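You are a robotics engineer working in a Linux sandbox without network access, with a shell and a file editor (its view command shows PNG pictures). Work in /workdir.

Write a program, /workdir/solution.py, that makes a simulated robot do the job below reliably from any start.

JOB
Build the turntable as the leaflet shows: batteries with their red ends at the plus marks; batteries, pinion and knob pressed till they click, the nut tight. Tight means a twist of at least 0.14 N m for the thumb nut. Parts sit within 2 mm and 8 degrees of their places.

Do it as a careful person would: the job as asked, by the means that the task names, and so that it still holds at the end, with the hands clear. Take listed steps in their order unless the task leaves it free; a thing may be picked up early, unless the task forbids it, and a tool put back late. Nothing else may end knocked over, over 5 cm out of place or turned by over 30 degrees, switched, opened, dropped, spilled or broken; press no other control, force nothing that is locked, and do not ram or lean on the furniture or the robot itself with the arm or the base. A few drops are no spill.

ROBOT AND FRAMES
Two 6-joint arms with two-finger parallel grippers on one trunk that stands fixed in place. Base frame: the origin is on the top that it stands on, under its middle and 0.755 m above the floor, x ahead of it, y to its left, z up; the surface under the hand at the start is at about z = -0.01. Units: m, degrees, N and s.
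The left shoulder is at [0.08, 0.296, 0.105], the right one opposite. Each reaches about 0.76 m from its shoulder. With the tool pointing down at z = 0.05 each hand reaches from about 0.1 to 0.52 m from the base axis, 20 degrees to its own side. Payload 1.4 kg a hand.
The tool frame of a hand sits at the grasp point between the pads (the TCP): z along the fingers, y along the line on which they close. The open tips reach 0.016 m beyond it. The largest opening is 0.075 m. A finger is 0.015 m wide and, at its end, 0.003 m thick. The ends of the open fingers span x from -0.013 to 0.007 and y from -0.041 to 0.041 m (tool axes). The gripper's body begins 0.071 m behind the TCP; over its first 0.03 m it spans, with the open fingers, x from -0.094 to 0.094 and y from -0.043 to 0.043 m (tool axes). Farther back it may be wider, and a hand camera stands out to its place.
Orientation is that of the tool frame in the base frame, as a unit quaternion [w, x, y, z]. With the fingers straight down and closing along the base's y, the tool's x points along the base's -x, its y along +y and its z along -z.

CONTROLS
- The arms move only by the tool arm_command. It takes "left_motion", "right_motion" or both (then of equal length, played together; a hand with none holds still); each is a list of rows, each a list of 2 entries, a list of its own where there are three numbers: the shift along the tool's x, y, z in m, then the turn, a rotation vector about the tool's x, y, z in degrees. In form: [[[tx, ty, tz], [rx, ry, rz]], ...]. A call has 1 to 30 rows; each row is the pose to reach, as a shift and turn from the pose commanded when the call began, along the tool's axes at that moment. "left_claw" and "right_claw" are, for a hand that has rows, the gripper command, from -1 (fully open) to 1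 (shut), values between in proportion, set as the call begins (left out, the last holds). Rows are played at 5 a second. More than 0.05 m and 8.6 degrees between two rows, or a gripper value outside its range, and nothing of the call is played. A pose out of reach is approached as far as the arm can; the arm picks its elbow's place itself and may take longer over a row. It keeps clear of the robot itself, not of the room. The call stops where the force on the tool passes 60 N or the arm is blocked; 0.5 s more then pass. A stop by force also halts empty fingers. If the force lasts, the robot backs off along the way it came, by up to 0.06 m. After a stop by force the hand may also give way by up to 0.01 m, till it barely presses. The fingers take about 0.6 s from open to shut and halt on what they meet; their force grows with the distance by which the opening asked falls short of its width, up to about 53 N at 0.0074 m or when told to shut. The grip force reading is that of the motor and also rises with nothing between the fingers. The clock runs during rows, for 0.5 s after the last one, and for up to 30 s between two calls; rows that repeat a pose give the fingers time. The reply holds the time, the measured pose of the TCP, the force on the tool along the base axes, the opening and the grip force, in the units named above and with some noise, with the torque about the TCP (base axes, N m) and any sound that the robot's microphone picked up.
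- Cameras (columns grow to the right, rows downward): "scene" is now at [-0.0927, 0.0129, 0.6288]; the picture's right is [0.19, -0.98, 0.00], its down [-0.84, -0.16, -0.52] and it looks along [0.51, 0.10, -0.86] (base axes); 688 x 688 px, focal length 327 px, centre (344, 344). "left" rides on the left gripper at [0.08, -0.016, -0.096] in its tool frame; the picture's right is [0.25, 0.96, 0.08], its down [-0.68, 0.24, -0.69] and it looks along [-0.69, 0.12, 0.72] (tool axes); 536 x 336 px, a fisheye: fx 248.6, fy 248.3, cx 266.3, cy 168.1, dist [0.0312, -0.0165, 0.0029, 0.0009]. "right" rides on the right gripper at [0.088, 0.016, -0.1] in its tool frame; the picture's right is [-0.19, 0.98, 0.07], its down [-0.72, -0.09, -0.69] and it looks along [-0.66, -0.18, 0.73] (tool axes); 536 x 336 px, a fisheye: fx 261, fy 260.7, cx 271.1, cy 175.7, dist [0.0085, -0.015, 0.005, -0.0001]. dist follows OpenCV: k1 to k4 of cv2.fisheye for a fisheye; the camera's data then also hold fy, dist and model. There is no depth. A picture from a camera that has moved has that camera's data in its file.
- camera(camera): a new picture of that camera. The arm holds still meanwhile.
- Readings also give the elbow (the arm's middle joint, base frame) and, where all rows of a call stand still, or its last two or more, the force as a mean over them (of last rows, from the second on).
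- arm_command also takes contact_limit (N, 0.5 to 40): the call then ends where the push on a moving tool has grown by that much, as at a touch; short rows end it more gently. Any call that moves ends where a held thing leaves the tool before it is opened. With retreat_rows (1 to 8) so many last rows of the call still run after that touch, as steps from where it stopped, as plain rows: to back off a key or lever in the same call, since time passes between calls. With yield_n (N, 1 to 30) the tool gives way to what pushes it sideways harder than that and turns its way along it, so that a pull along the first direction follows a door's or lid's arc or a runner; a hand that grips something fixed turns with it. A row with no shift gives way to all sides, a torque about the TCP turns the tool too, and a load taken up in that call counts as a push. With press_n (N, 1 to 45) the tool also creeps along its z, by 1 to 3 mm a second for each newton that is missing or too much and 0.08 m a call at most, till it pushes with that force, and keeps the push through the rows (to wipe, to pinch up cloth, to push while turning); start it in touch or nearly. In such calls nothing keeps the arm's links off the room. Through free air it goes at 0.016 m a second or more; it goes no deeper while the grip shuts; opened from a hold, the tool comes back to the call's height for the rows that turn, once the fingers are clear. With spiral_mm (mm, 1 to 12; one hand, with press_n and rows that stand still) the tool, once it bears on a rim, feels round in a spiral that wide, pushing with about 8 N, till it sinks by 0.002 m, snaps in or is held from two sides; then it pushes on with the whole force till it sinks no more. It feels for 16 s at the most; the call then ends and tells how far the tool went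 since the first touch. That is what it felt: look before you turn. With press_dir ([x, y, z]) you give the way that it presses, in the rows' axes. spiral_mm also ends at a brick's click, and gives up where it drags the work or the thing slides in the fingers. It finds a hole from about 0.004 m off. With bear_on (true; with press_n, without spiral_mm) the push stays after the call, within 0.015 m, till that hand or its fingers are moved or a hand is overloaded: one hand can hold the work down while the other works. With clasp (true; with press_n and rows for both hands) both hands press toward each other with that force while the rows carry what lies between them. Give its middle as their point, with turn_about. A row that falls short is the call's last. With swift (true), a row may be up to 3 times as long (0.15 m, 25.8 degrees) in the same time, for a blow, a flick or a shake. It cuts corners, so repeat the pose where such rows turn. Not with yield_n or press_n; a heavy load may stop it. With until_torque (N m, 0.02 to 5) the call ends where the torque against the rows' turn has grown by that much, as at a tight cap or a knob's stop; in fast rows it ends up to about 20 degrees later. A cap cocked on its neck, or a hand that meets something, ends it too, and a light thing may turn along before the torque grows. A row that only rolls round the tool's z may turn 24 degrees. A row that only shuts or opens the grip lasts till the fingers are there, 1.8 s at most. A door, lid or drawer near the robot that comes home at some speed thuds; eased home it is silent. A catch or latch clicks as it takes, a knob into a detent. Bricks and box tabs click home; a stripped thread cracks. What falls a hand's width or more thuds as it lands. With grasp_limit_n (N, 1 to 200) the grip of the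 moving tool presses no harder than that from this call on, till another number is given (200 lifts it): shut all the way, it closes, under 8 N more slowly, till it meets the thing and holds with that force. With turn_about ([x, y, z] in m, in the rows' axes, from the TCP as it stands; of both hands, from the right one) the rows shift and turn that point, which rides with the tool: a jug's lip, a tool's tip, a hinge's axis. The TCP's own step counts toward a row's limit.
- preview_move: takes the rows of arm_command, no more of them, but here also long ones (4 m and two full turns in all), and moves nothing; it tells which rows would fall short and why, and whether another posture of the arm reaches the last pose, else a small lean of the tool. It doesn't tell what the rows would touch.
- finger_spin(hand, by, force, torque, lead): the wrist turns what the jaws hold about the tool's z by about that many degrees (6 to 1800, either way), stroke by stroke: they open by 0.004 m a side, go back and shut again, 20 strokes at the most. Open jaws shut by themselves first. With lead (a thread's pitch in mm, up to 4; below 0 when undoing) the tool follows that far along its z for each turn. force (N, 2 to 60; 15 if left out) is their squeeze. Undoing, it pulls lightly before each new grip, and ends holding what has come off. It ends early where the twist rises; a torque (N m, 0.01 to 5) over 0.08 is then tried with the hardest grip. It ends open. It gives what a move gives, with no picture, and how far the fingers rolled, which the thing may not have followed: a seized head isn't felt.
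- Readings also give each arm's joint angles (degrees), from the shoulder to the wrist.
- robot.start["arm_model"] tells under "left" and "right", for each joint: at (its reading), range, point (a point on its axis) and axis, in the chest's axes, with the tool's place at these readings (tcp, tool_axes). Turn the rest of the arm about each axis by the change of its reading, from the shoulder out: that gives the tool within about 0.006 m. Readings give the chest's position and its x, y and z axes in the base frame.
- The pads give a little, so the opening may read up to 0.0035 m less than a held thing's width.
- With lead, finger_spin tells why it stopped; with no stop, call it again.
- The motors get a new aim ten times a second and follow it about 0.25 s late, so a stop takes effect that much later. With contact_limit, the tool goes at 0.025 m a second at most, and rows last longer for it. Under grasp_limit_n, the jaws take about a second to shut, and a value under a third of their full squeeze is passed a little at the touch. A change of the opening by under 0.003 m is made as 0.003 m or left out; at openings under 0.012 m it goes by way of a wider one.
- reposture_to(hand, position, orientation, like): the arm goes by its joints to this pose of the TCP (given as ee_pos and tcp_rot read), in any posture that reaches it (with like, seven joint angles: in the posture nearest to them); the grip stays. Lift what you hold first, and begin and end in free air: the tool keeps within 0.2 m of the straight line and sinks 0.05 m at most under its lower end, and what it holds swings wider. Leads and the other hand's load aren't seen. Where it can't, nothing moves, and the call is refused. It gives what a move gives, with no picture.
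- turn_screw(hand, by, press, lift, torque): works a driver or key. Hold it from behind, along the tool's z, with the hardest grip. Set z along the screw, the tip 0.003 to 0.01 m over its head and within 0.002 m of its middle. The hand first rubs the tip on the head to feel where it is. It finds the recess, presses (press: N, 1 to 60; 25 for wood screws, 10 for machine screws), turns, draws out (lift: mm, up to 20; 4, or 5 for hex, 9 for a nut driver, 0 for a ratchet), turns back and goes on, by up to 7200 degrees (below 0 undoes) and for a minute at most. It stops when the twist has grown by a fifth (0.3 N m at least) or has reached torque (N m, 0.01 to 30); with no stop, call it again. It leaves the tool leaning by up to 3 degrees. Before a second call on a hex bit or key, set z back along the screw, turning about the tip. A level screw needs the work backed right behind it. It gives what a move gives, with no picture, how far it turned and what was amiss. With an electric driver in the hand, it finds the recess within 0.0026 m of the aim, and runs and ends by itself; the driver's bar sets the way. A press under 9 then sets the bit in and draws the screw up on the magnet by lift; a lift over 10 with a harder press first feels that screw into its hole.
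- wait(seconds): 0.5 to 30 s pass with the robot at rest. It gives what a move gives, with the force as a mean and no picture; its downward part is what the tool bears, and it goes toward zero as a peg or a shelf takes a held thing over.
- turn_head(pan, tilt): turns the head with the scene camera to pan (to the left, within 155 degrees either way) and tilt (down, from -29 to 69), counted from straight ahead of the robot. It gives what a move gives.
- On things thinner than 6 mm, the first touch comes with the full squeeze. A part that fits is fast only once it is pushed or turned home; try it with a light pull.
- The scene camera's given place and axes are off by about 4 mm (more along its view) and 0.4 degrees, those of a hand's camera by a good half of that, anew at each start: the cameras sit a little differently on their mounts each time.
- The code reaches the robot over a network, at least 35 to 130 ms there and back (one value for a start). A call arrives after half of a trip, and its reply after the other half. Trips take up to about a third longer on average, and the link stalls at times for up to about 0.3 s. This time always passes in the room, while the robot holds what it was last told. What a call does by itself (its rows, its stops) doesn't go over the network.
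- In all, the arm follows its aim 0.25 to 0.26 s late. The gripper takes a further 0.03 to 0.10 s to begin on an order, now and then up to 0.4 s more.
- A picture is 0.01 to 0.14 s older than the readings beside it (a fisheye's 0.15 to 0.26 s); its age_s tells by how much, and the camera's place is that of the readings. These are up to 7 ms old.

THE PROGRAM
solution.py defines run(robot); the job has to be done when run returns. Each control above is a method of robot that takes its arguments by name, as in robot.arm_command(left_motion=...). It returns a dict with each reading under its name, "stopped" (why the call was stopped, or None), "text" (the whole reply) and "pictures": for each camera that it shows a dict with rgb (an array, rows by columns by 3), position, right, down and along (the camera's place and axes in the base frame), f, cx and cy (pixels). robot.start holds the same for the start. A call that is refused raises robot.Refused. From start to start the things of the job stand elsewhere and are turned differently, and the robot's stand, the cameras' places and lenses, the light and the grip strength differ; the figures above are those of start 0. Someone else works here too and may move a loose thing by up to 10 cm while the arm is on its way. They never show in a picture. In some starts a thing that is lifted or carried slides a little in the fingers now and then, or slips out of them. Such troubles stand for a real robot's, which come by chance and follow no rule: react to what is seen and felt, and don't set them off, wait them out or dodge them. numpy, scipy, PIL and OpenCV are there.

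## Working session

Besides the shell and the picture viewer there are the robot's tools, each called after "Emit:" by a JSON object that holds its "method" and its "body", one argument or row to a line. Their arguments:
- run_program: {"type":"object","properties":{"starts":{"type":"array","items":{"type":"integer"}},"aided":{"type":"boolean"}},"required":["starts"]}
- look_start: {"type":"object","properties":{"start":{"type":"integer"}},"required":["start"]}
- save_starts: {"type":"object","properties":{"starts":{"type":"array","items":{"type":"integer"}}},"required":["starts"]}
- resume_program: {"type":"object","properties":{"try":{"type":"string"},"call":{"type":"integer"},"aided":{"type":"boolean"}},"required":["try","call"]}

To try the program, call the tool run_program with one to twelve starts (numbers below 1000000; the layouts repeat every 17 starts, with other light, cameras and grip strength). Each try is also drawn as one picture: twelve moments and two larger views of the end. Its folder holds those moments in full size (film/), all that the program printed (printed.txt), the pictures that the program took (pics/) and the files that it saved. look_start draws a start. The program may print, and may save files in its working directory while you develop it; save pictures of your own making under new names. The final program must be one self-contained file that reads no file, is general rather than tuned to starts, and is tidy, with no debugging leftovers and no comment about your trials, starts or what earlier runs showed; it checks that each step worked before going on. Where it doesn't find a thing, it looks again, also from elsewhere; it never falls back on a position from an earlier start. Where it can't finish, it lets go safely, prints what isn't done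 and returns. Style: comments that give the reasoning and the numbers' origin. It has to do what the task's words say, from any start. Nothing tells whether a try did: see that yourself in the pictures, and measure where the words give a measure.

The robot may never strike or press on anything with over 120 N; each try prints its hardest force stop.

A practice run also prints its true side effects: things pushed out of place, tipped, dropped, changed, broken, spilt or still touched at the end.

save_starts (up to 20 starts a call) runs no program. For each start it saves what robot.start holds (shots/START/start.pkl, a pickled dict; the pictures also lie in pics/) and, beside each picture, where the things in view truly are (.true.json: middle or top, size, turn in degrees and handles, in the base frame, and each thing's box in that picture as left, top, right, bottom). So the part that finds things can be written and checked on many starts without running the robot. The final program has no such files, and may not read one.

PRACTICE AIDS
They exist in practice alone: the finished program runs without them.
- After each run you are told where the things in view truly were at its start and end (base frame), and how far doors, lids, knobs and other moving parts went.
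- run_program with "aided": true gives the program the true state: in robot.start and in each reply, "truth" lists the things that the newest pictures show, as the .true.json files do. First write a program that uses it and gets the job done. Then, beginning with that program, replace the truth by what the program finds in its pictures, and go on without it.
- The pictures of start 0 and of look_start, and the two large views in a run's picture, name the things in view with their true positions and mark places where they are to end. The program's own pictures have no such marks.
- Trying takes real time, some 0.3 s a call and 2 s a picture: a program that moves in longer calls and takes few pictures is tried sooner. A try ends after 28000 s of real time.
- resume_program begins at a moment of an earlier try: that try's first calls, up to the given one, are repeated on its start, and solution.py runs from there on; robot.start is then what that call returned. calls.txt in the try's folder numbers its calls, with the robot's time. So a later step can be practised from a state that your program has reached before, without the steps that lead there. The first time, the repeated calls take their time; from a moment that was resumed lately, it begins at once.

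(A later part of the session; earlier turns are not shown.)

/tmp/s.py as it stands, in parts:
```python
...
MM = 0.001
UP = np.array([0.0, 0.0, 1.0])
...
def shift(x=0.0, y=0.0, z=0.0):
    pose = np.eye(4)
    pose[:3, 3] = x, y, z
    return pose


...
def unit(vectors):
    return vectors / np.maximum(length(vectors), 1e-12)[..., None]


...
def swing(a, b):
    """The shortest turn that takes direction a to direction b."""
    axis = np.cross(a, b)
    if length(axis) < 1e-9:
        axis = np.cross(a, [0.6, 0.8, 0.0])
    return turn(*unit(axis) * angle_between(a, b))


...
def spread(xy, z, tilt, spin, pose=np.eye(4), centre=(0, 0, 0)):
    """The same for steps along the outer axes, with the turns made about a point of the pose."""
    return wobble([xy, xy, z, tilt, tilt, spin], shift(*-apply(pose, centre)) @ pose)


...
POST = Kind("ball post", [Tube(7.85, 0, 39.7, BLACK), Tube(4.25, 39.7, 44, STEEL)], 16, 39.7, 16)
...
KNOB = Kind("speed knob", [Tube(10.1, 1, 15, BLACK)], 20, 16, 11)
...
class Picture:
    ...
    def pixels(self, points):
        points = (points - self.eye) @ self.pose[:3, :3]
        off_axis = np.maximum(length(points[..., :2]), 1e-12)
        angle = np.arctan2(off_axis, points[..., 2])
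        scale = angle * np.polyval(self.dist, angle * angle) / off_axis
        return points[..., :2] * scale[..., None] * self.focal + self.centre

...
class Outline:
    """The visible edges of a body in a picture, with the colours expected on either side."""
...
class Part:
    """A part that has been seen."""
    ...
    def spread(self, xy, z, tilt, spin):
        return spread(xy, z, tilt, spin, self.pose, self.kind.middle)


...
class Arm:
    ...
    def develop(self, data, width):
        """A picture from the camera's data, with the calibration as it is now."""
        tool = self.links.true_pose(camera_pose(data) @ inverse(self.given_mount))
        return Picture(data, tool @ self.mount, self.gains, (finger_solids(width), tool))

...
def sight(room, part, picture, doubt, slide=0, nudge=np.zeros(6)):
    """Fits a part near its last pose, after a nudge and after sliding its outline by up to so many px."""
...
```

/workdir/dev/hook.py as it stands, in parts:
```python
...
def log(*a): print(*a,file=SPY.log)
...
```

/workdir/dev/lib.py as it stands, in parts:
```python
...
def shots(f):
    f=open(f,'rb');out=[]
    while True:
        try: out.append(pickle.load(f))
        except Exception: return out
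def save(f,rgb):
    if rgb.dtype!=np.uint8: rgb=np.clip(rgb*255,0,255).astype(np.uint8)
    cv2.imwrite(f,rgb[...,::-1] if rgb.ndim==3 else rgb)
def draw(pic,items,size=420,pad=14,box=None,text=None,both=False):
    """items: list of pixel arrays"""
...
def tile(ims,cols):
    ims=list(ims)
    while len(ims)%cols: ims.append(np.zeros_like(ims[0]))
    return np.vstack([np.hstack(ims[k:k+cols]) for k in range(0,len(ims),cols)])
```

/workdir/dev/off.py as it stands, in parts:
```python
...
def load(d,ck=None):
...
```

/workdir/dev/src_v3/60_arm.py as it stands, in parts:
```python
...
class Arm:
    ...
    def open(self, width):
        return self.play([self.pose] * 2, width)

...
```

View /tmp/a.png

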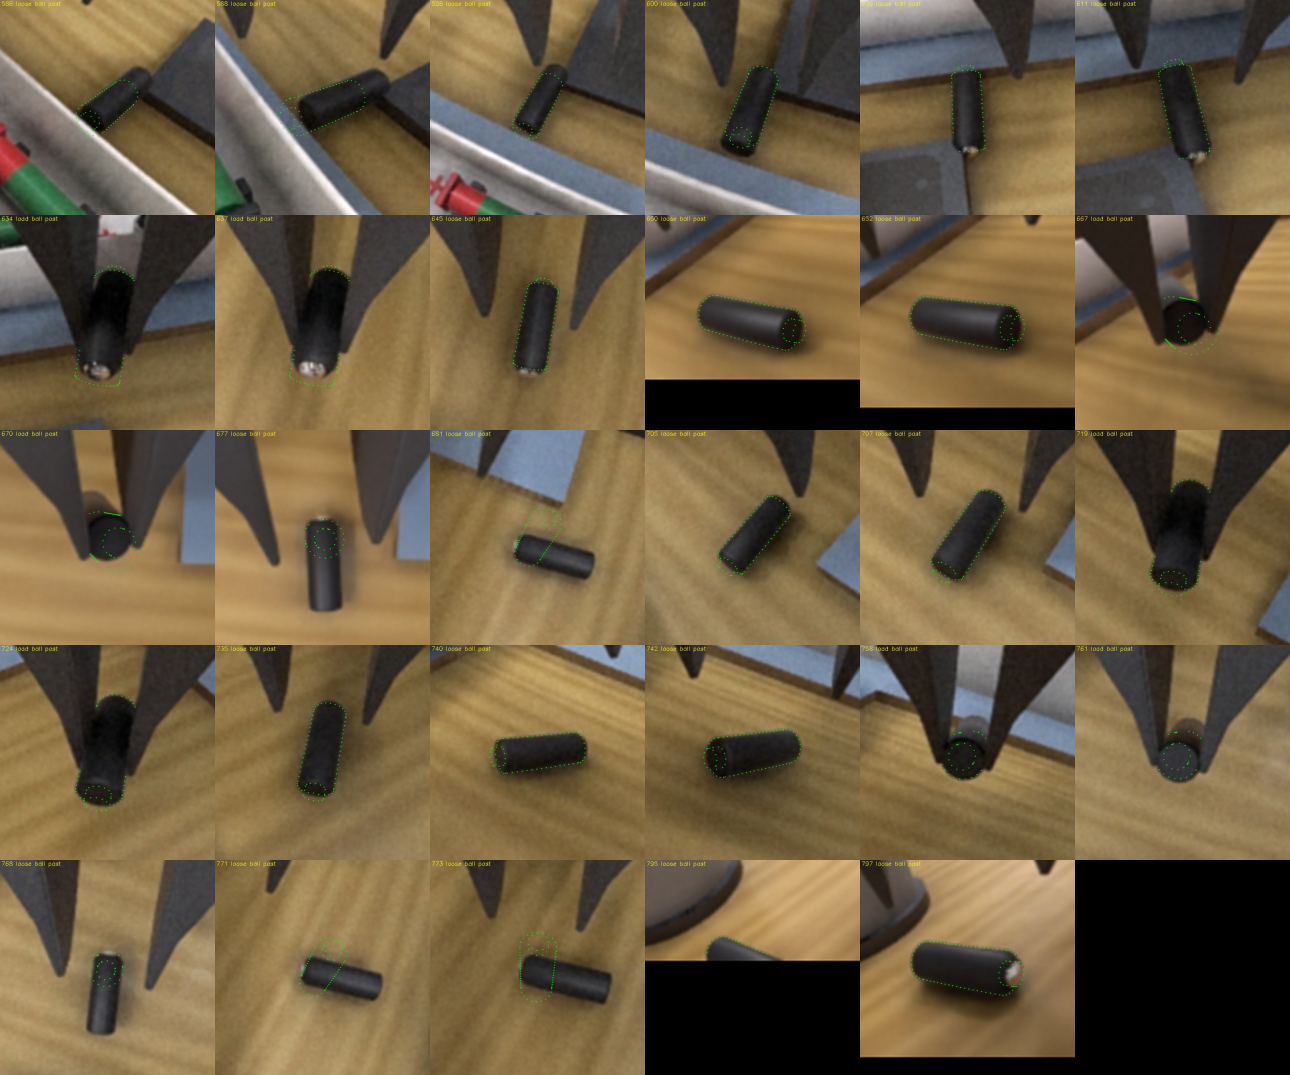

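```bash
cd /workdir && cat > dev/ends.py <<'E'
import sys,re;sys.path.insert(0,'/workdir/dev')
from off import *
def events():
  for f in sorted(glob.glob('/workdir/runs/0[345]*/log.txt')):
    d=f[:-8]
    if int(d.split('/')[-1][:3])<39: continue
    L=open(f).read().split('\n');ev=[]
    for i,l in enumerate(L):
        if l.startswith('FIND'): last=l;cams=[]
        if ' camera ' in l and 'last' in dir(): cams.append(int(l.split()[0][1:]))
        if l.startswith('ends'): ev.append((last,cams[-2:],l))
    if not ev: continue
    cks=sorted(glob.glob(d+'/ck*.pkl'),key=lambda f:int(f.split('ck')[-1][:-4]))
    if not cks: continue
    job=pickle.load(open(cks[0],'rb'));A={a.side:a for a in job.arms};S={s['n']:s for s in shots(d+'/shots.pk')}
    for last,cams,l in ev:
        kind=POST if 'post' in last else KNOB;v=[float(x) for x in re.findall(r'-?\d+\.\d*',last.split('[',1)[1])]
        p=Part(kind,shift(*np.array(v[:3])*MM)@swing(UP,unit(np.array(v[3:])))@shift(*-kind.middle))
        room=job.room;room.parts=[q for q in room.parts if q.kind.name in('board','feet','housing')]
        yield d.split('/')[-1],room,p,[A[S[n]['cam']].develop(S[n],75) for n in cams],re.findall(r'\((-?\d\.\d\d)',l)
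if __name__=='__main__':
    E=list(events());pickle.dump(E,open('/tmp/ends.pkl','wb'));ims=[]
    for d,room,p,P,m in E:
        for v,k in zip(P,m):
            f=sight(room,p,v,p.spread(4,2,4,6),slide=10);o=Outline(v,p.kind.solids,f.pose)
            ims.append(draw(v,[o.pixels[::3]],160,pad=8,text=f'{d[:3]}.{d[9:]} {k}')[:, :])
    save('/tmp/a.png',tile(ims,8));print(len(E))
E
python dev/ends.py
```

```text
14
```

View /tmp/a.png

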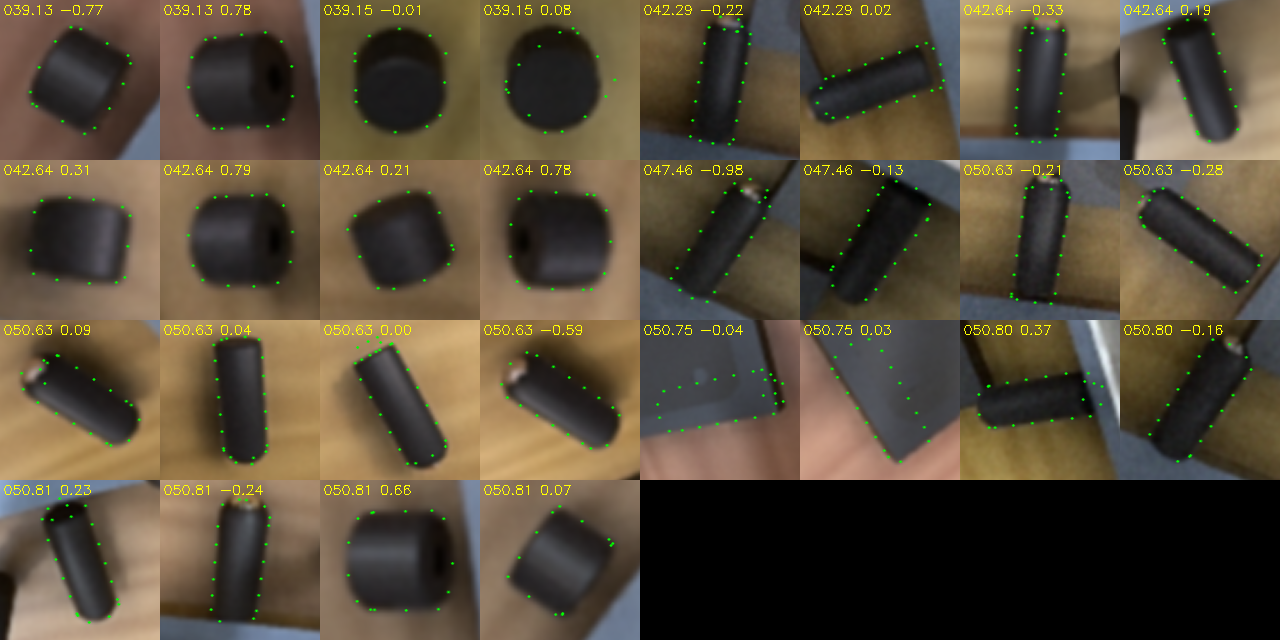

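```bash
cd /workdir && wc -l src/* && cat src/60_arm*
```

```text
    18 src/00_head.py
    85 src/10_geom.py
   148 src/20_solids.py
   131 src/25_models.py
   207 src/30_picture.py
   119 src/40_linkage.py
    83 src/50_room.py
   171 src/55_space.py
   183 src/60_arm.py
   232 src/65_search.py
    85 src/70_calibrate.py
   150 src/75_survey.py
   195 src/80_plan.py
   146 src/85_handle.py
   226 src/90_assemble.py
   101 src/95_run.py
  2280 total


# ----------------------------------------------------------------------------
# One arm with its camera.
# ----------------------------------------------------------------------------

def read_pose(reply, side):
    pose = shift(*reply[side + "_ee_pos"])
    pose[:3, :3] = Rotation.from_quat(np.roll(reply[side + "_tcp_rot"], -1)).as_matrix()
    return pose


def camera_pose(data):
    pose = shift(*data["position"])
    pose[:3, :3] = Rotation.from_matrix(np.c_[data["right"], data["down"], data["along"]]).as_matrix()
    return pose


def as_rows(moves):
    return [[(move[:3] * MM).tolist(), move[3:].tolist()] for move in np.round(moves, 2)]


class Arm:
    def __init__(self, robot, side, room):
        self.robot, self.side, self.room = robot, side, room
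        self.links = Linkage(side)
        self.rest = self.lookout(40 if side == "left" else 0)
        self.other = None
        self.gains = np.ones(3)
        # The part in the fingers, its pose in the tool frame as last seen, and as it was gripped.
        self.held = self.grip = self.first_grip = None
        self.clicked = False
        self.note(robot.start)
        self.aim = self.reading  # the commanded pose, but for an unknown constant
        self.data = robot.start["pictures"].get(side) or robot.camera(camera=side)["pictures"][side]
        self.given_mount = self.mount = inverse(self.reading) @ camera_pose(self.data)

    def note(self, reply):
        self.reading = read_pose(reply, self.side)
        self.width = reply[self.side + "_gripper_width"] / MM
        self.force, self.moment = (np.array(reply[self.side + name]) for name in ("_wrist_force", "_moment"))
        if self.held:
            self.held.pose = self.pose @ self.grip
        return reply

    @property
    def pose(self):
        """Where the tool truly is, as well as that is known."""
        return self.links.true_pose(self.reading)

    def look(self):
        self.data = self.robot.camera(camera=self.side)["pictures"][self.side]
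        self.reading = camera_pose(self.data) @ inverse(self.given_mount)
        return self.develop(self.data, self.width)

    def develop(self, data, width):
        """A picture from the camera's data, with the calibration as it is now."""
        tool = self.links.true_pose(camera_pose(data) @ inverse(self.given_mount))
        return Picture(data, tool @ self.mount, self.gains, (finger_solids(width), tool))

    def send(self, moves, width=None, **options):
        """One arm_command, with rows given as steps for nudged()."""
        options[self.side + "_motion"] = as_rows(moves)
        if width is not None:
            options[self.side + "_claw"] = float(np.clip(1 - 2 * width / OPEN, -1, 1))
        expected = nudged(self.reading, moves[-1])
        try:
            reply = self.note(self.robot.arm_command(**options))
        except self.robot.Refused as refusal:
            raise Trouble(f"a move was refused: {refusal}") from None
        self.aim = self.reading if reply["stopped"] else nudged(self.aim, moves[-1])
        self.clicked |= "snap" in reply["text"] or "click" in reply["text"]
        harmless = "torque grew" if self.held else "left the tool"
        if reply["stopped"] and harmless not in reply["stopped"]:
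            raise Trouble(reply["stopped"])
        if "out of reach" in reply["text"] and length(difference(expected, self.reading)) > 15:
            raise Trouble("a pose was out of reach")
        return reply

    def play(self, poses, width=None, **options):
        """One move through these poses. Rows count from the last command, not from where the
        soft joints have come to rest, so rows taken from the reading also cancel the sag."""
        return self.send([difference(self.reading, self.links.reading(pose)) for pose in poses], width, **options)

    def spare(self, pose, width):
        """How much nearer (mm, up to 16) than this pose the robot would let the hand come to its column."""
        # The answer depends on where the other arm is, and much on the opening.
        self.other.park()
        if not self.held and abs(self.width - width) > 3:
            self.fly(self.rest, width)
        inward = unit((self.links.base - pose[:3, 3]) * [1, 1, 0])
        way = self.links.sweep(self.pose, self.links.raised(pose, 60), pace=4)[-12:]
        poses = way + [shift(*(gap * inward + rise * UP) * MM) @ pose for gap in range(0, 17, 2) for rise in (15, 0)]
        rows = as_rows([difference(self.reading, self.links.reading(each)) for each in poses])
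        reply = self.robot.preview_move(**{self.side + "_motion": rows})
        barred = re.search(r"row (\d+): the arm would meet", reply["text"])
        return (int(barred[1]) - 3 - len(way)) // 2 * 2 if barred else 16

    def follow(self, poses, **options):
        for first in range(0, len(poses), 30):
            self.play(poses[first:first + 30], **options)

    def slide(self, target, step=0.02, **options):
        """A straight move in rows of at most this length and 6 degrees."""
        start = self.pose
        move = difference(start, target)
        count = int(max(length(move[:3]) * MM / step, length(move[3:]) / 6)) + 1
        self.follow([nudged(start, move * k / count) for k in range(1, count + 1)] + [target], **options)

    def lift(self, height):
        self.follow([self.links.raised(self.pose, rise) for rise in (*np.arange(15, height, 15), height, height)])

    def settle(self, target, within, tries=3):
        """Repeats a move till friction leaves the tool this near (mm) to its target."""
        for _ in range(tries):
            if length(difference(self.pose, target) * [1, 1, 0.6, 0.5, 0.5, 0.3]) > within:
                self.slide(target)

    def set_fingers(self, width, rows=2, **options):
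        self.send(np.zeros((rows, 6)), width, **options)

    def holds(self, kind):
        """Whether the opening is that of such a part; the pads give by up to 3.5 mm."""
        return -4.5 < self.width - kind.width < 2

    # The force reading is mostly friction. How far the command has run ahead of the
    # tool tells a touch much better: one millimetre is about one newton.

    @property
    def lead(self):
        """The command as seen from the tool."""
        return inverse(self.reading) @ self.aim

    def lag(self, free_lead):
        """How far (mm) the tool has been held up since it had this lead."""
        return ((self.reading @ free_lead)[2, 3] - self.aim[2, 3]) / MM

    def command(self, aim):
        """Moves the command itself, 10 mm a row at most."""
        move = difference(self.aim, aim)
        return self.send([*np.linspace(0, move, 2 + int(length(move) / 8))[1:], move])

    def sink(self, depth, most_lag, sideways=lambda: np.zeros(2)):
        """Goes down by this depth (mm) or till the tool is held up, and returns the lag.
        Each step also goes sideways() mm."""
        free_lead, lowest = self.lead, self.pose[2, 3] - depth * MM
        while self.lag(free_lead) < most_lag and self.pose[2, 3] > lowest:
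            self.play([shift(*sideways() * MM, -2.5 * MM) @ self.pose] * 2)
            if self.lag(free_lead) < 0.6:
                free_lead = self.lead
        return self.lag(free_lead)

    def press(self, point, least, most):
        """Pushes a point of the tool frame down with the least force, and ever harder till it has clicked."""
        start, tool = self.aim, self.reading
        for force in np.arange(5, most + 1, 5):
            self.command(self.links.pushing(start, tool, point, -force * UP))
            # The robot halts at 60 N.
            if (self.clicked and force >= least) or length(self.force) > 52:
                break
        # What has clicked sits about 2 mm deeper, and mustn't be pulled out again.
        self.command(shift(z=-2 * MM * self.clicked) @ start)

    def lookout(self, swivel, yaw=0):
        """A high pose near the arm's own foot, where it meets nothing even in an unknown room."""
        return self.links.upright(swivel, 0.2, 0.15, yaw)

    def park(self):
        if length(difference(self.pose, self.rest)) > 25:
            self.fly(self.rest)

    def travel(self, target, width=None):
        self.other.park()
        self.fly(target, width)

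    def fly(self, target, width=None):
        """A move through the air that keeps clear of things."""
        for share in (1, 0.5, 0.2):
            way = free_way(self, target, max(self.width, width or 0), share)
            log('way', share, len(way or []))
            if way:
                return self.follow(way, width=width)
        raise Trouble("there is no free way for the hand")
```

```bash
cd /workdir && cat src/85_handle* src/95_run*
```

```text
# ----------------------------------------------------------------------------
# Picking parts up and putting them down.
# ----------------------------------------------------------------------------

def see_loose(room, part, picture, slide, doubt=None):
    """Corrects a part's pose by a picture, and returns the doubt that is left."""
    wide = part.spread(6, 2, 1, 5) if room.is_flat_under(part) else part.spread(8, 6, 4, 5)
    fit = sight(room, part, picture, wide if doubt is None else doubt, slide)
    if fit.support < 0.75:
        # The outline may have caught the wrong one of two edges that run side by side.
        other = max((sight(room, part, picture, wide, slide, side * nudge)
                     for nudge in np.linalg.cholesky(wide).T for side in (-1, 1)), key=lambda each: each.support)
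        log('NOTE refit', round(fit.support, 2), round(other.support, 2))
        if other.support > fit.support + 0.2:
            fit = other
    mark = mark_of(room, part, fit, picture)
    log('loose', part.kind.name, (fit.pose[:3, 3] - part.pose[:3, 3]) * 1e3, difference(part.pose, fit.pose)[3:], round(fit.support, 2), fit.count, 'mark', round(mark, 2)); show('loose', room, part, fit.pose, picture)
    if mark < 0.27:
        raise Missing(part)
    part.pose = fit.pose
    # From one place of the arm to the next, its errors change a little.
    return fit.doubt + part.spread(1.2, 1.2, 0.2, 1)


def see_load(arm, picture):
    """Corrects the held part's pose in the fingers. Along the line of sight one picture tells
    little, so the part is taken to be about as it was gripped, unless it has plainly slid."""
    def fit_round(grip, deviations, slide):
        arm.held.pose = arm.pose @ grip
        return sight(arm.room, arm.held, picture, wobble(deviations, shift(z=-PINCH) @ grip), slide)

    fit = fit_round(arm.first_grip, [1.5, 0.7, 1, 0.5, 1, 0.5], 0)
    if fit.support < 0.75:
        moved = max((fit_round(arm.grip, [3, 0.7, 4, 0.5, 8, 0.5], slide) for slide in (0, 18)),
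                    key=lambda each: each.support)
        log('slid?', round(moved.support, 2), moved.count, difference(fit.pose, moved.pose))
        if moved.support > fit.support + 0.2:
            fit, arm.first_grip = moved, inverse(arm.pose) @ moved.pose
    arm.held.pose, arm.grip = fit.pose, inverse(arm.pose) @ fit.pose
    log('load', arm.held.kind.name, arm.grip[:3, 3] * 1e3, arm.grip[:3, 2], difference(arm.first_grip, arm.grip), round(fit.support, 2), fit.count); show('load', arm.room, arm.held, fit.pose, picture)


def gripped(pose):
    """How a part at this pose in the tool frame comes to lie between the pads as they close."""
    axis = pose[:3, 2]
    pose = about(PINCH * UP, swing(axis, axis * [1, 0, 1])) @ pose
    pose = pose @ turn(z=heading(pose[1, :3]) - 90)
    return shift(y=-pose[1, 3]) @ pose


def reach_for(leg):
    """Brings the open fingers round the part. Returns the tool's pose for the grip."""
    arm, part, room = leg.arm, leg.part, leg.arm.room
    hold = inverse(part.pose) @ leg.tool

    def above(height, aside=0.0):
        return arm.links.raised(part.pose @ hold @ shift(y=aside), height)

    # A view from the side and one from straight above cross at the part, and so give its height.
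    space = Space(arm)
    _, side_view = cheapest([(height / 60 + 0.05 / abs(y), above(height, y))
                             for height in (60, 80) for y in (-0.05, 0.05, -0.03, 0.03)],
                            lambda view: space.cost(view, leg.opening, enough=0.02), limit=CRAMPED)
    arm.travel(above(60) if side_view is None else side_view, leg.opening)
    doubt = see_loose(room, part, arm.look(), 20)
    arm.travel(above(40))
    doubt = see_loose(room, part, arm.look(), 6, doubt)
    # The lower finger of a rolled hand meets the ground the earlier, the wider the hand is open.
    rise = ground_rises(room, leg.tool, leg.opening)
    for _ in range(3):
        arm.settle(above(rise + 10 + part.kind.depth / 2), 1)
        # A last correction sideways would let the hand sag, so the way ends going down.
        for height in (4, 0):
            arm.slide(above(rise + height))
        part.pose = sight(room, part, arm.look(), doubt).pose
        log('at grasp', difference(above(rise), arm.pose), round(rise, 1)); truth_of(room, part)
        miss = length(difference(above(rise), arm.pose)[:3] * [1, 0.7, 1])
        if miss < 2.3:
            break
    # Fingers that closed from farther off would flick the part away.
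    if miss > 5:
        raise Trouble(f"the hand doesn't get down to the {part.kind.name}")
    return above(0)


def pick_up(leg):
    arm, part, room, kind = leg.arm, leg.part, leg.arm.room, leg.part.kind
    room.failed.append(leg.tool)
    tool = reach_for(leg)
    if ground_rises(room, leg.tool, leg.opening) > 0.5 or abs(tool[:3, 1] @ part.pose[:3, 2]) > 0.25:
        # The fingers close step by step, so that the hand has time to sink and the part to turn.
        for width in np.arange(kind.width + 1, leg.opening - 3, 4)[::-1]:
            arm.slide(shift(z=(ground_rises(room, leg.tool, width) - 1.5) * MM) @ tool, width=width)
    arm.set_fingers(0, rows=5)
    if arm.width > kind.width + 2:
        # The fingertips may have caught a wider step just below.
        arm.set_fingers(leg.opening, rows=3)
        arm.slide(shift(z=3 * MM) @ tool)
        arm.set_fingers(0, rows=5)
    if not arm.holds(kind):
        arm.set_fingers(leg.opening)
        raise Missing(part)
    room.failed.pop()
    arm.held = part
    arm.grip = arm.first_grip = gripped(inverse(arm.pose) @ part.pose)
    arm.lift(50)
    see_load(arm, arm.look())


def best_release(arm, poses, spare, headroom, preference=lambda tool: 0):
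    """Of some poses for the held part, the one that leaves the hand the most room."""
    kind = arm.held.kind
    options = [(cost + preference(tool), tool) for cost, tool in rated(arm.room, kind, poses @ inverse(arm.grip))]
    cost, tool = best_grasp(Space(arm), kind, options, lambda _: kind.width + spare, 3, headroom)
    if tool is None:
        raise Trouble(f"the hand has no room to let go of the {kind.name}")
    log('release', round(cost, 1), arm.links.joints(tool))
    return tool @ arm.grip


def let_go(arm, spare):
    part, arm.held = arm.held, None
    arm.set_fingers(part.kind.width + spare, rows=3)
    clear = arm.links.raised(arm.pose, 45)
    arm.lift(45)
    # The robot halts where a finger that still touched the part comes off it.
    arm.settle(clear, 10)


def put_down(arm, stops):
    """Sets the held part on the table, at one of these poses."""
    part = arm.held
    pose = best_release(arm, np.vstack([stop @ spins_of(stop, part.kind is RED_GEAR) for stop in stops]), SPARE, 0)
    arm.travel(arm.links.raised(pose @ inverse(arm.grip), 50))
    see_load(arm, arm.look())
    for height in (25, 10):
        arm.slide(arm.links.raised(pose @ inverse(arm.grip), height))
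    # A hand that still presses would jump down as it opens.
    arm.lift(arm.sink(25, 2))
    log('down', (part.pose[:3, 3] - pose[:3, 3]) * 1e3)
    part.pose = placed(pose, np.r_[part.pose[:2, 3], pose[2, 3]])
    let_go(arm, SPARE)
    see_loose(arm.room, part, arm.look(), 12)
    truth_of(arm.room, part)


# ----------------------------------------------------------------------------
# The job.
# ----------------------------------------------------------------------------

# Parts of plain colours are looked for first, so that the dull ones aren't mistaken for them.
KIT = (RED_GEAR, BLUE_GEAR, YELLOW_GEAR, *[BATTERY] * 3, *[POST] * 4, KNOB, NUT, MOTOR, PINION)


class Job:
    def __init__(self, robot):
        self.room = Room()
        self.arms = left, right = [Arm(robot, side, self.room) for side in ("left", "right")]
        left.other, right.other = right, left
        self.seats = leaflet_steps((1, 1, 1))  # those still to fill
        self.lost = []

    def prepare(self):
        room, arms = self.room, self.arms
        pictures = get_bearings(room, arms)
        arms.sort(key=lambda arm: length(arm.links.base - room.housing.middle))
        pictures += survey(room, arms)
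        plus_sides = find_plus_sides(room, pictures)
        room.housing.kind = Kind("housing", housing_solids(plus_sides))
        self.seats = leaflet_steps(plus_sides)
        for kind in KIT:
            find(room, arms, kind, pictures)

    def free_hands(self):
        """After trouble: draws the hands back, and puts down what they still hold."""
        for arm in self.arms:
            if arm.pose[2, 3] < 0.125:
                with contextlib.suppress(Trouble):
                    arm.lift(40)
            if arm.held:
                arm.set_fingers(0, rows=3, grasp_limit_n=200)
                if arm.holds(arm.held.kind):
                    put_down(arm, stopovers(self.room, self.arms, arm.held))
                else:
                    self.lost.append(arm.held)
                    arm.held = None

    def carry(self, seat):
        """Brings a part one leg nearer to its seat. Returns whether it sits."""
        leg = next_leg(self.room, self.arms, seat)
        pick_up(leg)
        if leg.stop is not None:
            put_down(leg.arm, [leg.stop])
        elif ground_rises(self.room, leg.tool, leg.opening) > 1.5:
            # The ground has kept the fingers from a deep grip, and at the seat the part might twist out of it.
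            put_down(leg.arm, stopovers(self.room, self.arms, leg.part))
        else:
            Fitting(leg.arm, seat).build_in()
        return leg.part.seat is not None

    def fill(self, seat):
        troubled = False
        for _ in range(16):
            try:
                if troubled:
                    self.free_hands()
                while self.lost:
                    find_again(self.room, self.arms, self.lost[-1])
                    self.lost.pop()
                troubled = False
                checkpoint(seat.kind.name, self)
                if self.carry(seat):
                    return
            except Trouble as trouble:
                print(f"Trying again, as {trouble}.")
                log('TROUBLE', trouble); on_trouble()
                troubled = True
                if isinstance(trouble, Missing):
                    self.lost.append(trouble.part)
        raise Trouble(f"the {seat.kind.name} doesn't get into its place")

    def build(self):
        while self.seats:
            self.fill(self.seats[0])
            seat = self.seats.pop(0)
            if seat.kind is PLATTER:
                # From now on it hides most of the housing, so its edges have to stand in.
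                housing = self.room.housing
                housing.kind = Kind("housing", housing.kind.solids + platter_solids(seat.place[2]))
                self.room.parts = [part for part in self.room.parts if part.kind is not PLATTER]


def run(robot):
    job = Job(robot)
    try:
        job.prepare()
        job.build()
        print("The turntable is built.")
    except Trouble as trouble:
        print(f"Stopped, as {trouble}. Not built in:", ", ".join(seat.kind.name for seat in job.seats))
        with contextlib.suppress(Trouble):
            job.free_hands()
    for arm in job.arms:
        with contextlib.suppress(Trouble):
            arm.park()
```

```bash
cd /workdir && cat src/90_assemble*
```

```text
# ----------------------------------------------------------------------------
# Building parts in.
# ----------------------------------------------------------------------------

# Friction leaves the tool up to 2 mm off its command, depending on the way it came. Coming the
# same way each time makes that error the same, so it can be taken out. Rows: mm up and sideways.
STROKE = ((10, 0), (16, 0), (17, 4), (14, 2), (11, 0), (8, 0), (5, 0), (2.5, 0), (0, 0), (0, 0))
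AIMS = np.mgrid[-4:4.1:0.25, -4:4.1:0.25].transpose(1, 2, 0)  # mm round where a seat is seen
PITCH = 1 * MM  # of the spindle's thread
TIGHT = 0.35  # N m: the 0.14 that is asked for, and on top twice the wrist's friction of 0.1


def see_housing(room, picture, slide=0):
    """Corrects the housing's pose, if the picture shows it well enough. Returns False if it should and doesn't."""
    doubt = spread(15, 3, 0.5, 5) if slide else spread(2, 2, 0.4, 0.4)
    before = room.housing.pose
    room.housing.pose = placed(turn(z=heading(before[:3, 0])), before[:3, 3])
    fit = sight(room, room.housing, picture, doubt, slide)
    seen = fit.support > 0.55 and fit.count > 40
    log('housing', difference(before, fit.pose), round(fit.support, 2), fit.count)
    room.place(room.housing, fit.pose if seen else before)
    return seen or fit.count <= 40


def see_hole(arm, picture):
    """Turns the held platter's frame to its square hole. The hole mirrors what is below it, so only the
    edges' directions are used: with their angles taken four times, all of a square's sides agree."""
    patch = np.mgrid[-11:11:0.25, -11:11:0.25, PLATTER.top:PLATTER.top + 1].T[0] * MM
    edges = edge_field(picture.sample(picture.pixels(apply(arm.held.pose, patch))))[length(patch[..., :2]) < 11 * MM]
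    spin = turn(z=np.angle((edges ** 2 / (abs(edges) + 1e-9)).sum(), deg=True) / 4)
    log('hole', heading(spin[:3, 0]), abs((edges ** 2 / (abs(edges) + 1e-9)).sum()) / abs(edges).sum(), heading((arm.held.pose @ spin)[:3, 0]) % 90); truth_of(arm.room, arm.held)
    arm.grip, arm.first_grip = arm.grip @ spin, arm.first_grip @ spin


class Fitting:
    """The work on one part, from when it is held over the housing till it sits."""

    def __init__(self, arm, seat):
        self.arm, self.seat, self.room, self.part = arm, seat, arm.room, arm.held
        poses = self.room.housing.pose @ seat.pose @ spins_of(seat.pose)
        if seat.kind is PLATTER:
            # Its square hole has to meet the red gear's square.
            see_hole(arm, arm.look())
            gear, = (part for part in self.room.parts if part.kind is RED_GEAR)
            poses = placed(gear.pose, poses[0, :3, 3]) @ spins_of(gear.pose, square=True)
        # The nut is brought with the wrist turned back, ready to run it on.
        pose = best_release(arm, poses, SPARE_AT_SEAT, seat.headroom,
                            lambda tool: (seat.kind is NUT) * ((arm.links.joints(tool)[5] - 90) / 50) ** 2)
        self.target = placed(inverse(self.room.housing.pose) @ pose, seat.pose[:3, 3])

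    def tool_at(self, height):
        """The tool's pose when the part's foot is this high (mm) in the housing, right over its seat."""
        return (self.room.housing.pose @ shift(z=(height - self.seat.place[2]) * MM) @ self.target
                @ inverse(self.arm.grip))

    def offset(self, height):
        """How far (mm) the part's foot is from that place, along the base's axes."""
        place = apply(self.room.housing.pose, np.r_[self.seat.place[:2], height] * MM)
        return (apply(self.part.pose, self.seat.foot) - place) / MM

    def measure(self):
        """Sees the part and the housing in one picture, so that the arm's errors drop out."""
        picture = self.arm.look()
        see_housing(self.room, picture)
        see_load(self.arm, picture)
        return picture

    def arrive(self):
        """Comes in higher than the spindle, and makes sure that the housing is still there."""
        def high_above():
            return self.arm.links.raised(self.tool_at(self.seat.approach), max(95 - self.seat.approach, 22))

        self.arm.travel(high_above())
        picture = self.arm.look()
        see_load(self.arm, picture)
        if self.seat.kind is PLATTER:
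            see_hole(self.arm, picture)
        if not (see_housing(self.room, picture) or see_housing(self.room, picture, slide=30)):
            raise Missing(self.room.housing)
        self.arm.settle(high_above(), 3)

    def stroke(self, move):
        end = shift(*move * MM) @ self.arm.pose
        sideways = unit(np.cross(UP, end[:3, 3] - self.arm.links.base))
        self.arm.play([shift(*(up * UP + aside * sideways) * MM) @ end for up, aside in STROKE])

    def enter(self, entry):
        """Pecks lightly at the likeliest places, till the part sinks below this height."""
        arm, depth = self.arm, min(4, (entry - self.seat.place[2]) / 2)
        arm.settle(self.tool_at(entry + 17), 1.2)
        self.stroke(-self.offset(entry + 4))
        self.measure()
        log('PECK hover', self.offset(entry))
        aim, move, belief = np.zeros(2), -self.offset(entry - 2), 1 / (1 + length(AIMS) ** 2) ** 2
        for _ in range(20):
            self.stroke(move)
            lag = arm.sink(self.offset(entry - depth - 1)[2], 1.7)
            sight_line = unit(self.part.middle - self.measure().eye)
            height = self.offset(entry)[2]
            log('PECK', aim, self.offset(entry), round(lag, 1), arm.force); truth_of(self.room, self.part)
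            if height < -depth or arm.clicked:
                return arm.lift(lag) if lag > 1 else None
            if lag >= 1.7 and height < 4:
                # It rests on the rim, whose height is known: that tells how far from the camera it is.
                self.part.pose = shift(*np.clip(-height, -2, 2) * MM * sight_line / sight_line[2]) @ self.part.pose
                arm.grip = arm.first_grip = inverse(arm.pose) @ self.part.pose
                belief *= 1 - 0.7 * np.exp(-2 * length(AIMS - self.offset(entry)[:2]) ** 2)
            last, aim = aim, AIMS.reshape(-1, 2)[cv2.GaussianBlur(belief, (0, 0), 2).argmax()]
            # Landings scatter by a millimetre, so only part of each miss is made good.
            move = np.r_[aim - last + 0.6 * (last - self.offset(entry)[:2]), lag]
        raise Trouble(f"the {self.part.kind.name} doesn't find its seat")

    def wiggle(self, twist):
        """Goes once round a small circle, twisting to and fro, to get the part past a step or teeth."""
        start, foot = self.arm.pose, apply(self.part.pose, self.seat.foot)
        self.arm.play([shift(*3 * MM * point) @ about(foot, turn(z=twist * point[1])) @ start
                       for point in np.tile(circle(8), (2, 1))] + [start] * 2)

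    def lower(self):
        """Lets the part slide down to its seat, and presses it home."""
        arm, seat = self.arm, self.seat
        height = seat.place[2]
        for _ in range(5):
            lag = arm.sink(self.offset(height - 4)[2], 3, lambda: -0.5 * self.offset(height)[:2])
            self.measure()
            log('LOWER', self.offset(height), round(lag, 1), arm.force); truth_of(self.room, self.part)
            if seat.clicks or self.offset(height)[2] < 2.5:
                break
            self.wiggle(8)
        arm.lift(lag)
        if seat.clicks or seat.kind in (MOTOR, POST):
            arm.press(apply(arm.grip, seat.foot), 15, 70 if seat.clicks else 10)
            log('PRESS', arm.clicked)

    def push_home(self):
        """Presses on the part's top, in case that the fingers that held it have met the housing first."""
        arm, tips = self.arm, 16 * MM * UP
        top = apply(self.room.housing.pose, self.seat.place * MM)
        top[2] = apply(self.part.pose, self.part.kind.skin)[:, 2].max()
        arm.set_fingers(4, rows=4)  # so the fingertips straddle a round back or a shaft
        for height in (15, 5):
            arm.settle(placed(arm.pose, top + height * MM * UP) @ shift(*-tips), 1)
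        arm.lift(arm.sink(12, 3))
        arm.press(tips, 15, 70)
        log('NOTE push_home', arm.clicked)
        arm.lift(30)
        arm.set_fingers(self.part.kind.width + SPARE)
        if not arm.clicked:
            raise Trouble(f"the {self.part.kind.name} doesn't click")

    def check(self):
        """Looks whether the part, let go of, sits where it should. A click is proof enough."""
        room, part, picture = self.room, self.part, self.arm.look()
        see_housing(room, picture)
        part.pose = room.housing.pose @ self.target
        seated = sight(room, part, picture, part.spread(0.7, 1, 2, 3))
        free = sight(room, part, picture, part.spread(0.7, 5, 2, 3), slide=10)
        fit = free if free.support > seated.support + 0.05 and free.pose[2, 3] > seated.pose[2, 3] else seated
        part.pose = fit.pose
        log('SEAT', part.kind.name, self.offset(self.seat.place[2]), difference(room.housing.pose @ self.target, fit.pose)[3:], round(fit.support, 2), fit.count); truth_of(room, part); show('seat', room, part, fit.pose, picture)
        if fit.support < 0.35 and not self.seat.clicks:
            raise Missing(part)
        if self.offset(self.seat.place[2])[2] > 2.5 and not self.seat.clicks:
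            raise Trouble(f"the {part.kind.name} sits too high")
        part.seat = self.target @ turn(z=difference(room.housing.pose @ self.target, fit.pose)[5])
        room.place(room.housing, room.housing.pose)

    def turn_nut(self, angle):
        """Turns the held nut clockwise. The light grip slips before the thread could strip.
        Returns whether the nut has come to bear."""
        arm, start, centre = self.arm, self.arm.pose, self.room.housing.pose[:3, 3]
        arm.set_fingers(0, rows=4, grasp_limit_n=15)
        arm.held = self.part
        rows = [about(centre, turn(z=-step)) @ shift(z=-PITCH * step / 360) @ start for step in steps(0, angle, 8)[1:]]
        return bool(arm.play(rows, until_torque=0.12)["stopped"])

    def tighten(self):
        """Twists the nut in small steps with the hardest grip. Returns whether it is tight."""
        arm, centre = self.arm, self.room.housing.pose[:3, 3]
        arm.set_fingers(0, rows=3, grasp_limit_n=200)
        twists = [0]
        while len(twists) < 16 and min(twists[-2:]) < TIGHT:
            # The last step is repeated in place, so that one noisy reading doesn't end it.
            arm.play([about(centre, turn(z=-0.7 * (twists[-1] < TIGHT))) @ arm.pose] * 3)
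            twists.append(arm.moment[2])
        log('TIGHT', np.array(twists))
        return min(twists[-2:]) >= TIGHT

    def screw_down(self):
        arm, links = self.arm, self.arm.links

        def hold(yaw):
            # Fingertips 7 mm above the nut's seat hold it well from the thread's top to its end.
            return placed(turn(z=yaw) @ DOWN, apply(self.room.housing.pose, (self.seat.place + 23 * UP) * MM))

        space = Space(arm)
        yaws = [links.yaw(hold(yaw)) for yaw in range(0, 360, 6) if space.cost(hold(yaw), 40) < 3]
        arm.sink(3, 2)
        for _ in range(24):
            # 12 degrees are kept for tightening, and a call has 30 rows.
            bears = self.turn_nut(np.clip(links.yaw(arm.pose) - min(yaws) - 12, 8, 240))
            log('NUT', min(yaws), max(yaws), bears, arm.moment)
            if bears and self.tighten():
                return
            arm.held = None
            arm.set_fingers(40, grasp_limit_n=200)
            arm.follow([hold(yaw) for yaw in np.linspace(links.yaw(arm.pose), max(yaws), 34)])
            see_housing(self.room, arm.look()); truth_of(self.room, self.part)
            arm.settle(hold(max(yaws)), 1)
        raise Trouble("the nut doesn't get tight")

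    def build_in(self):
        self.arrive()
        self.arm.clicked = False
        for entry in sorted({self.seat.approach, self.seat.entry}, reverse=True):
            self.enter(entry)
        if self.seat.kind is NUT:
            self.screw_down()
        else:
            self.lower()
        let_go(self.arm, SPARE_AT_SEAT)
        if self.seat.clicks and not self.arm.clicked:
            self.push_home()
        self.check()
```

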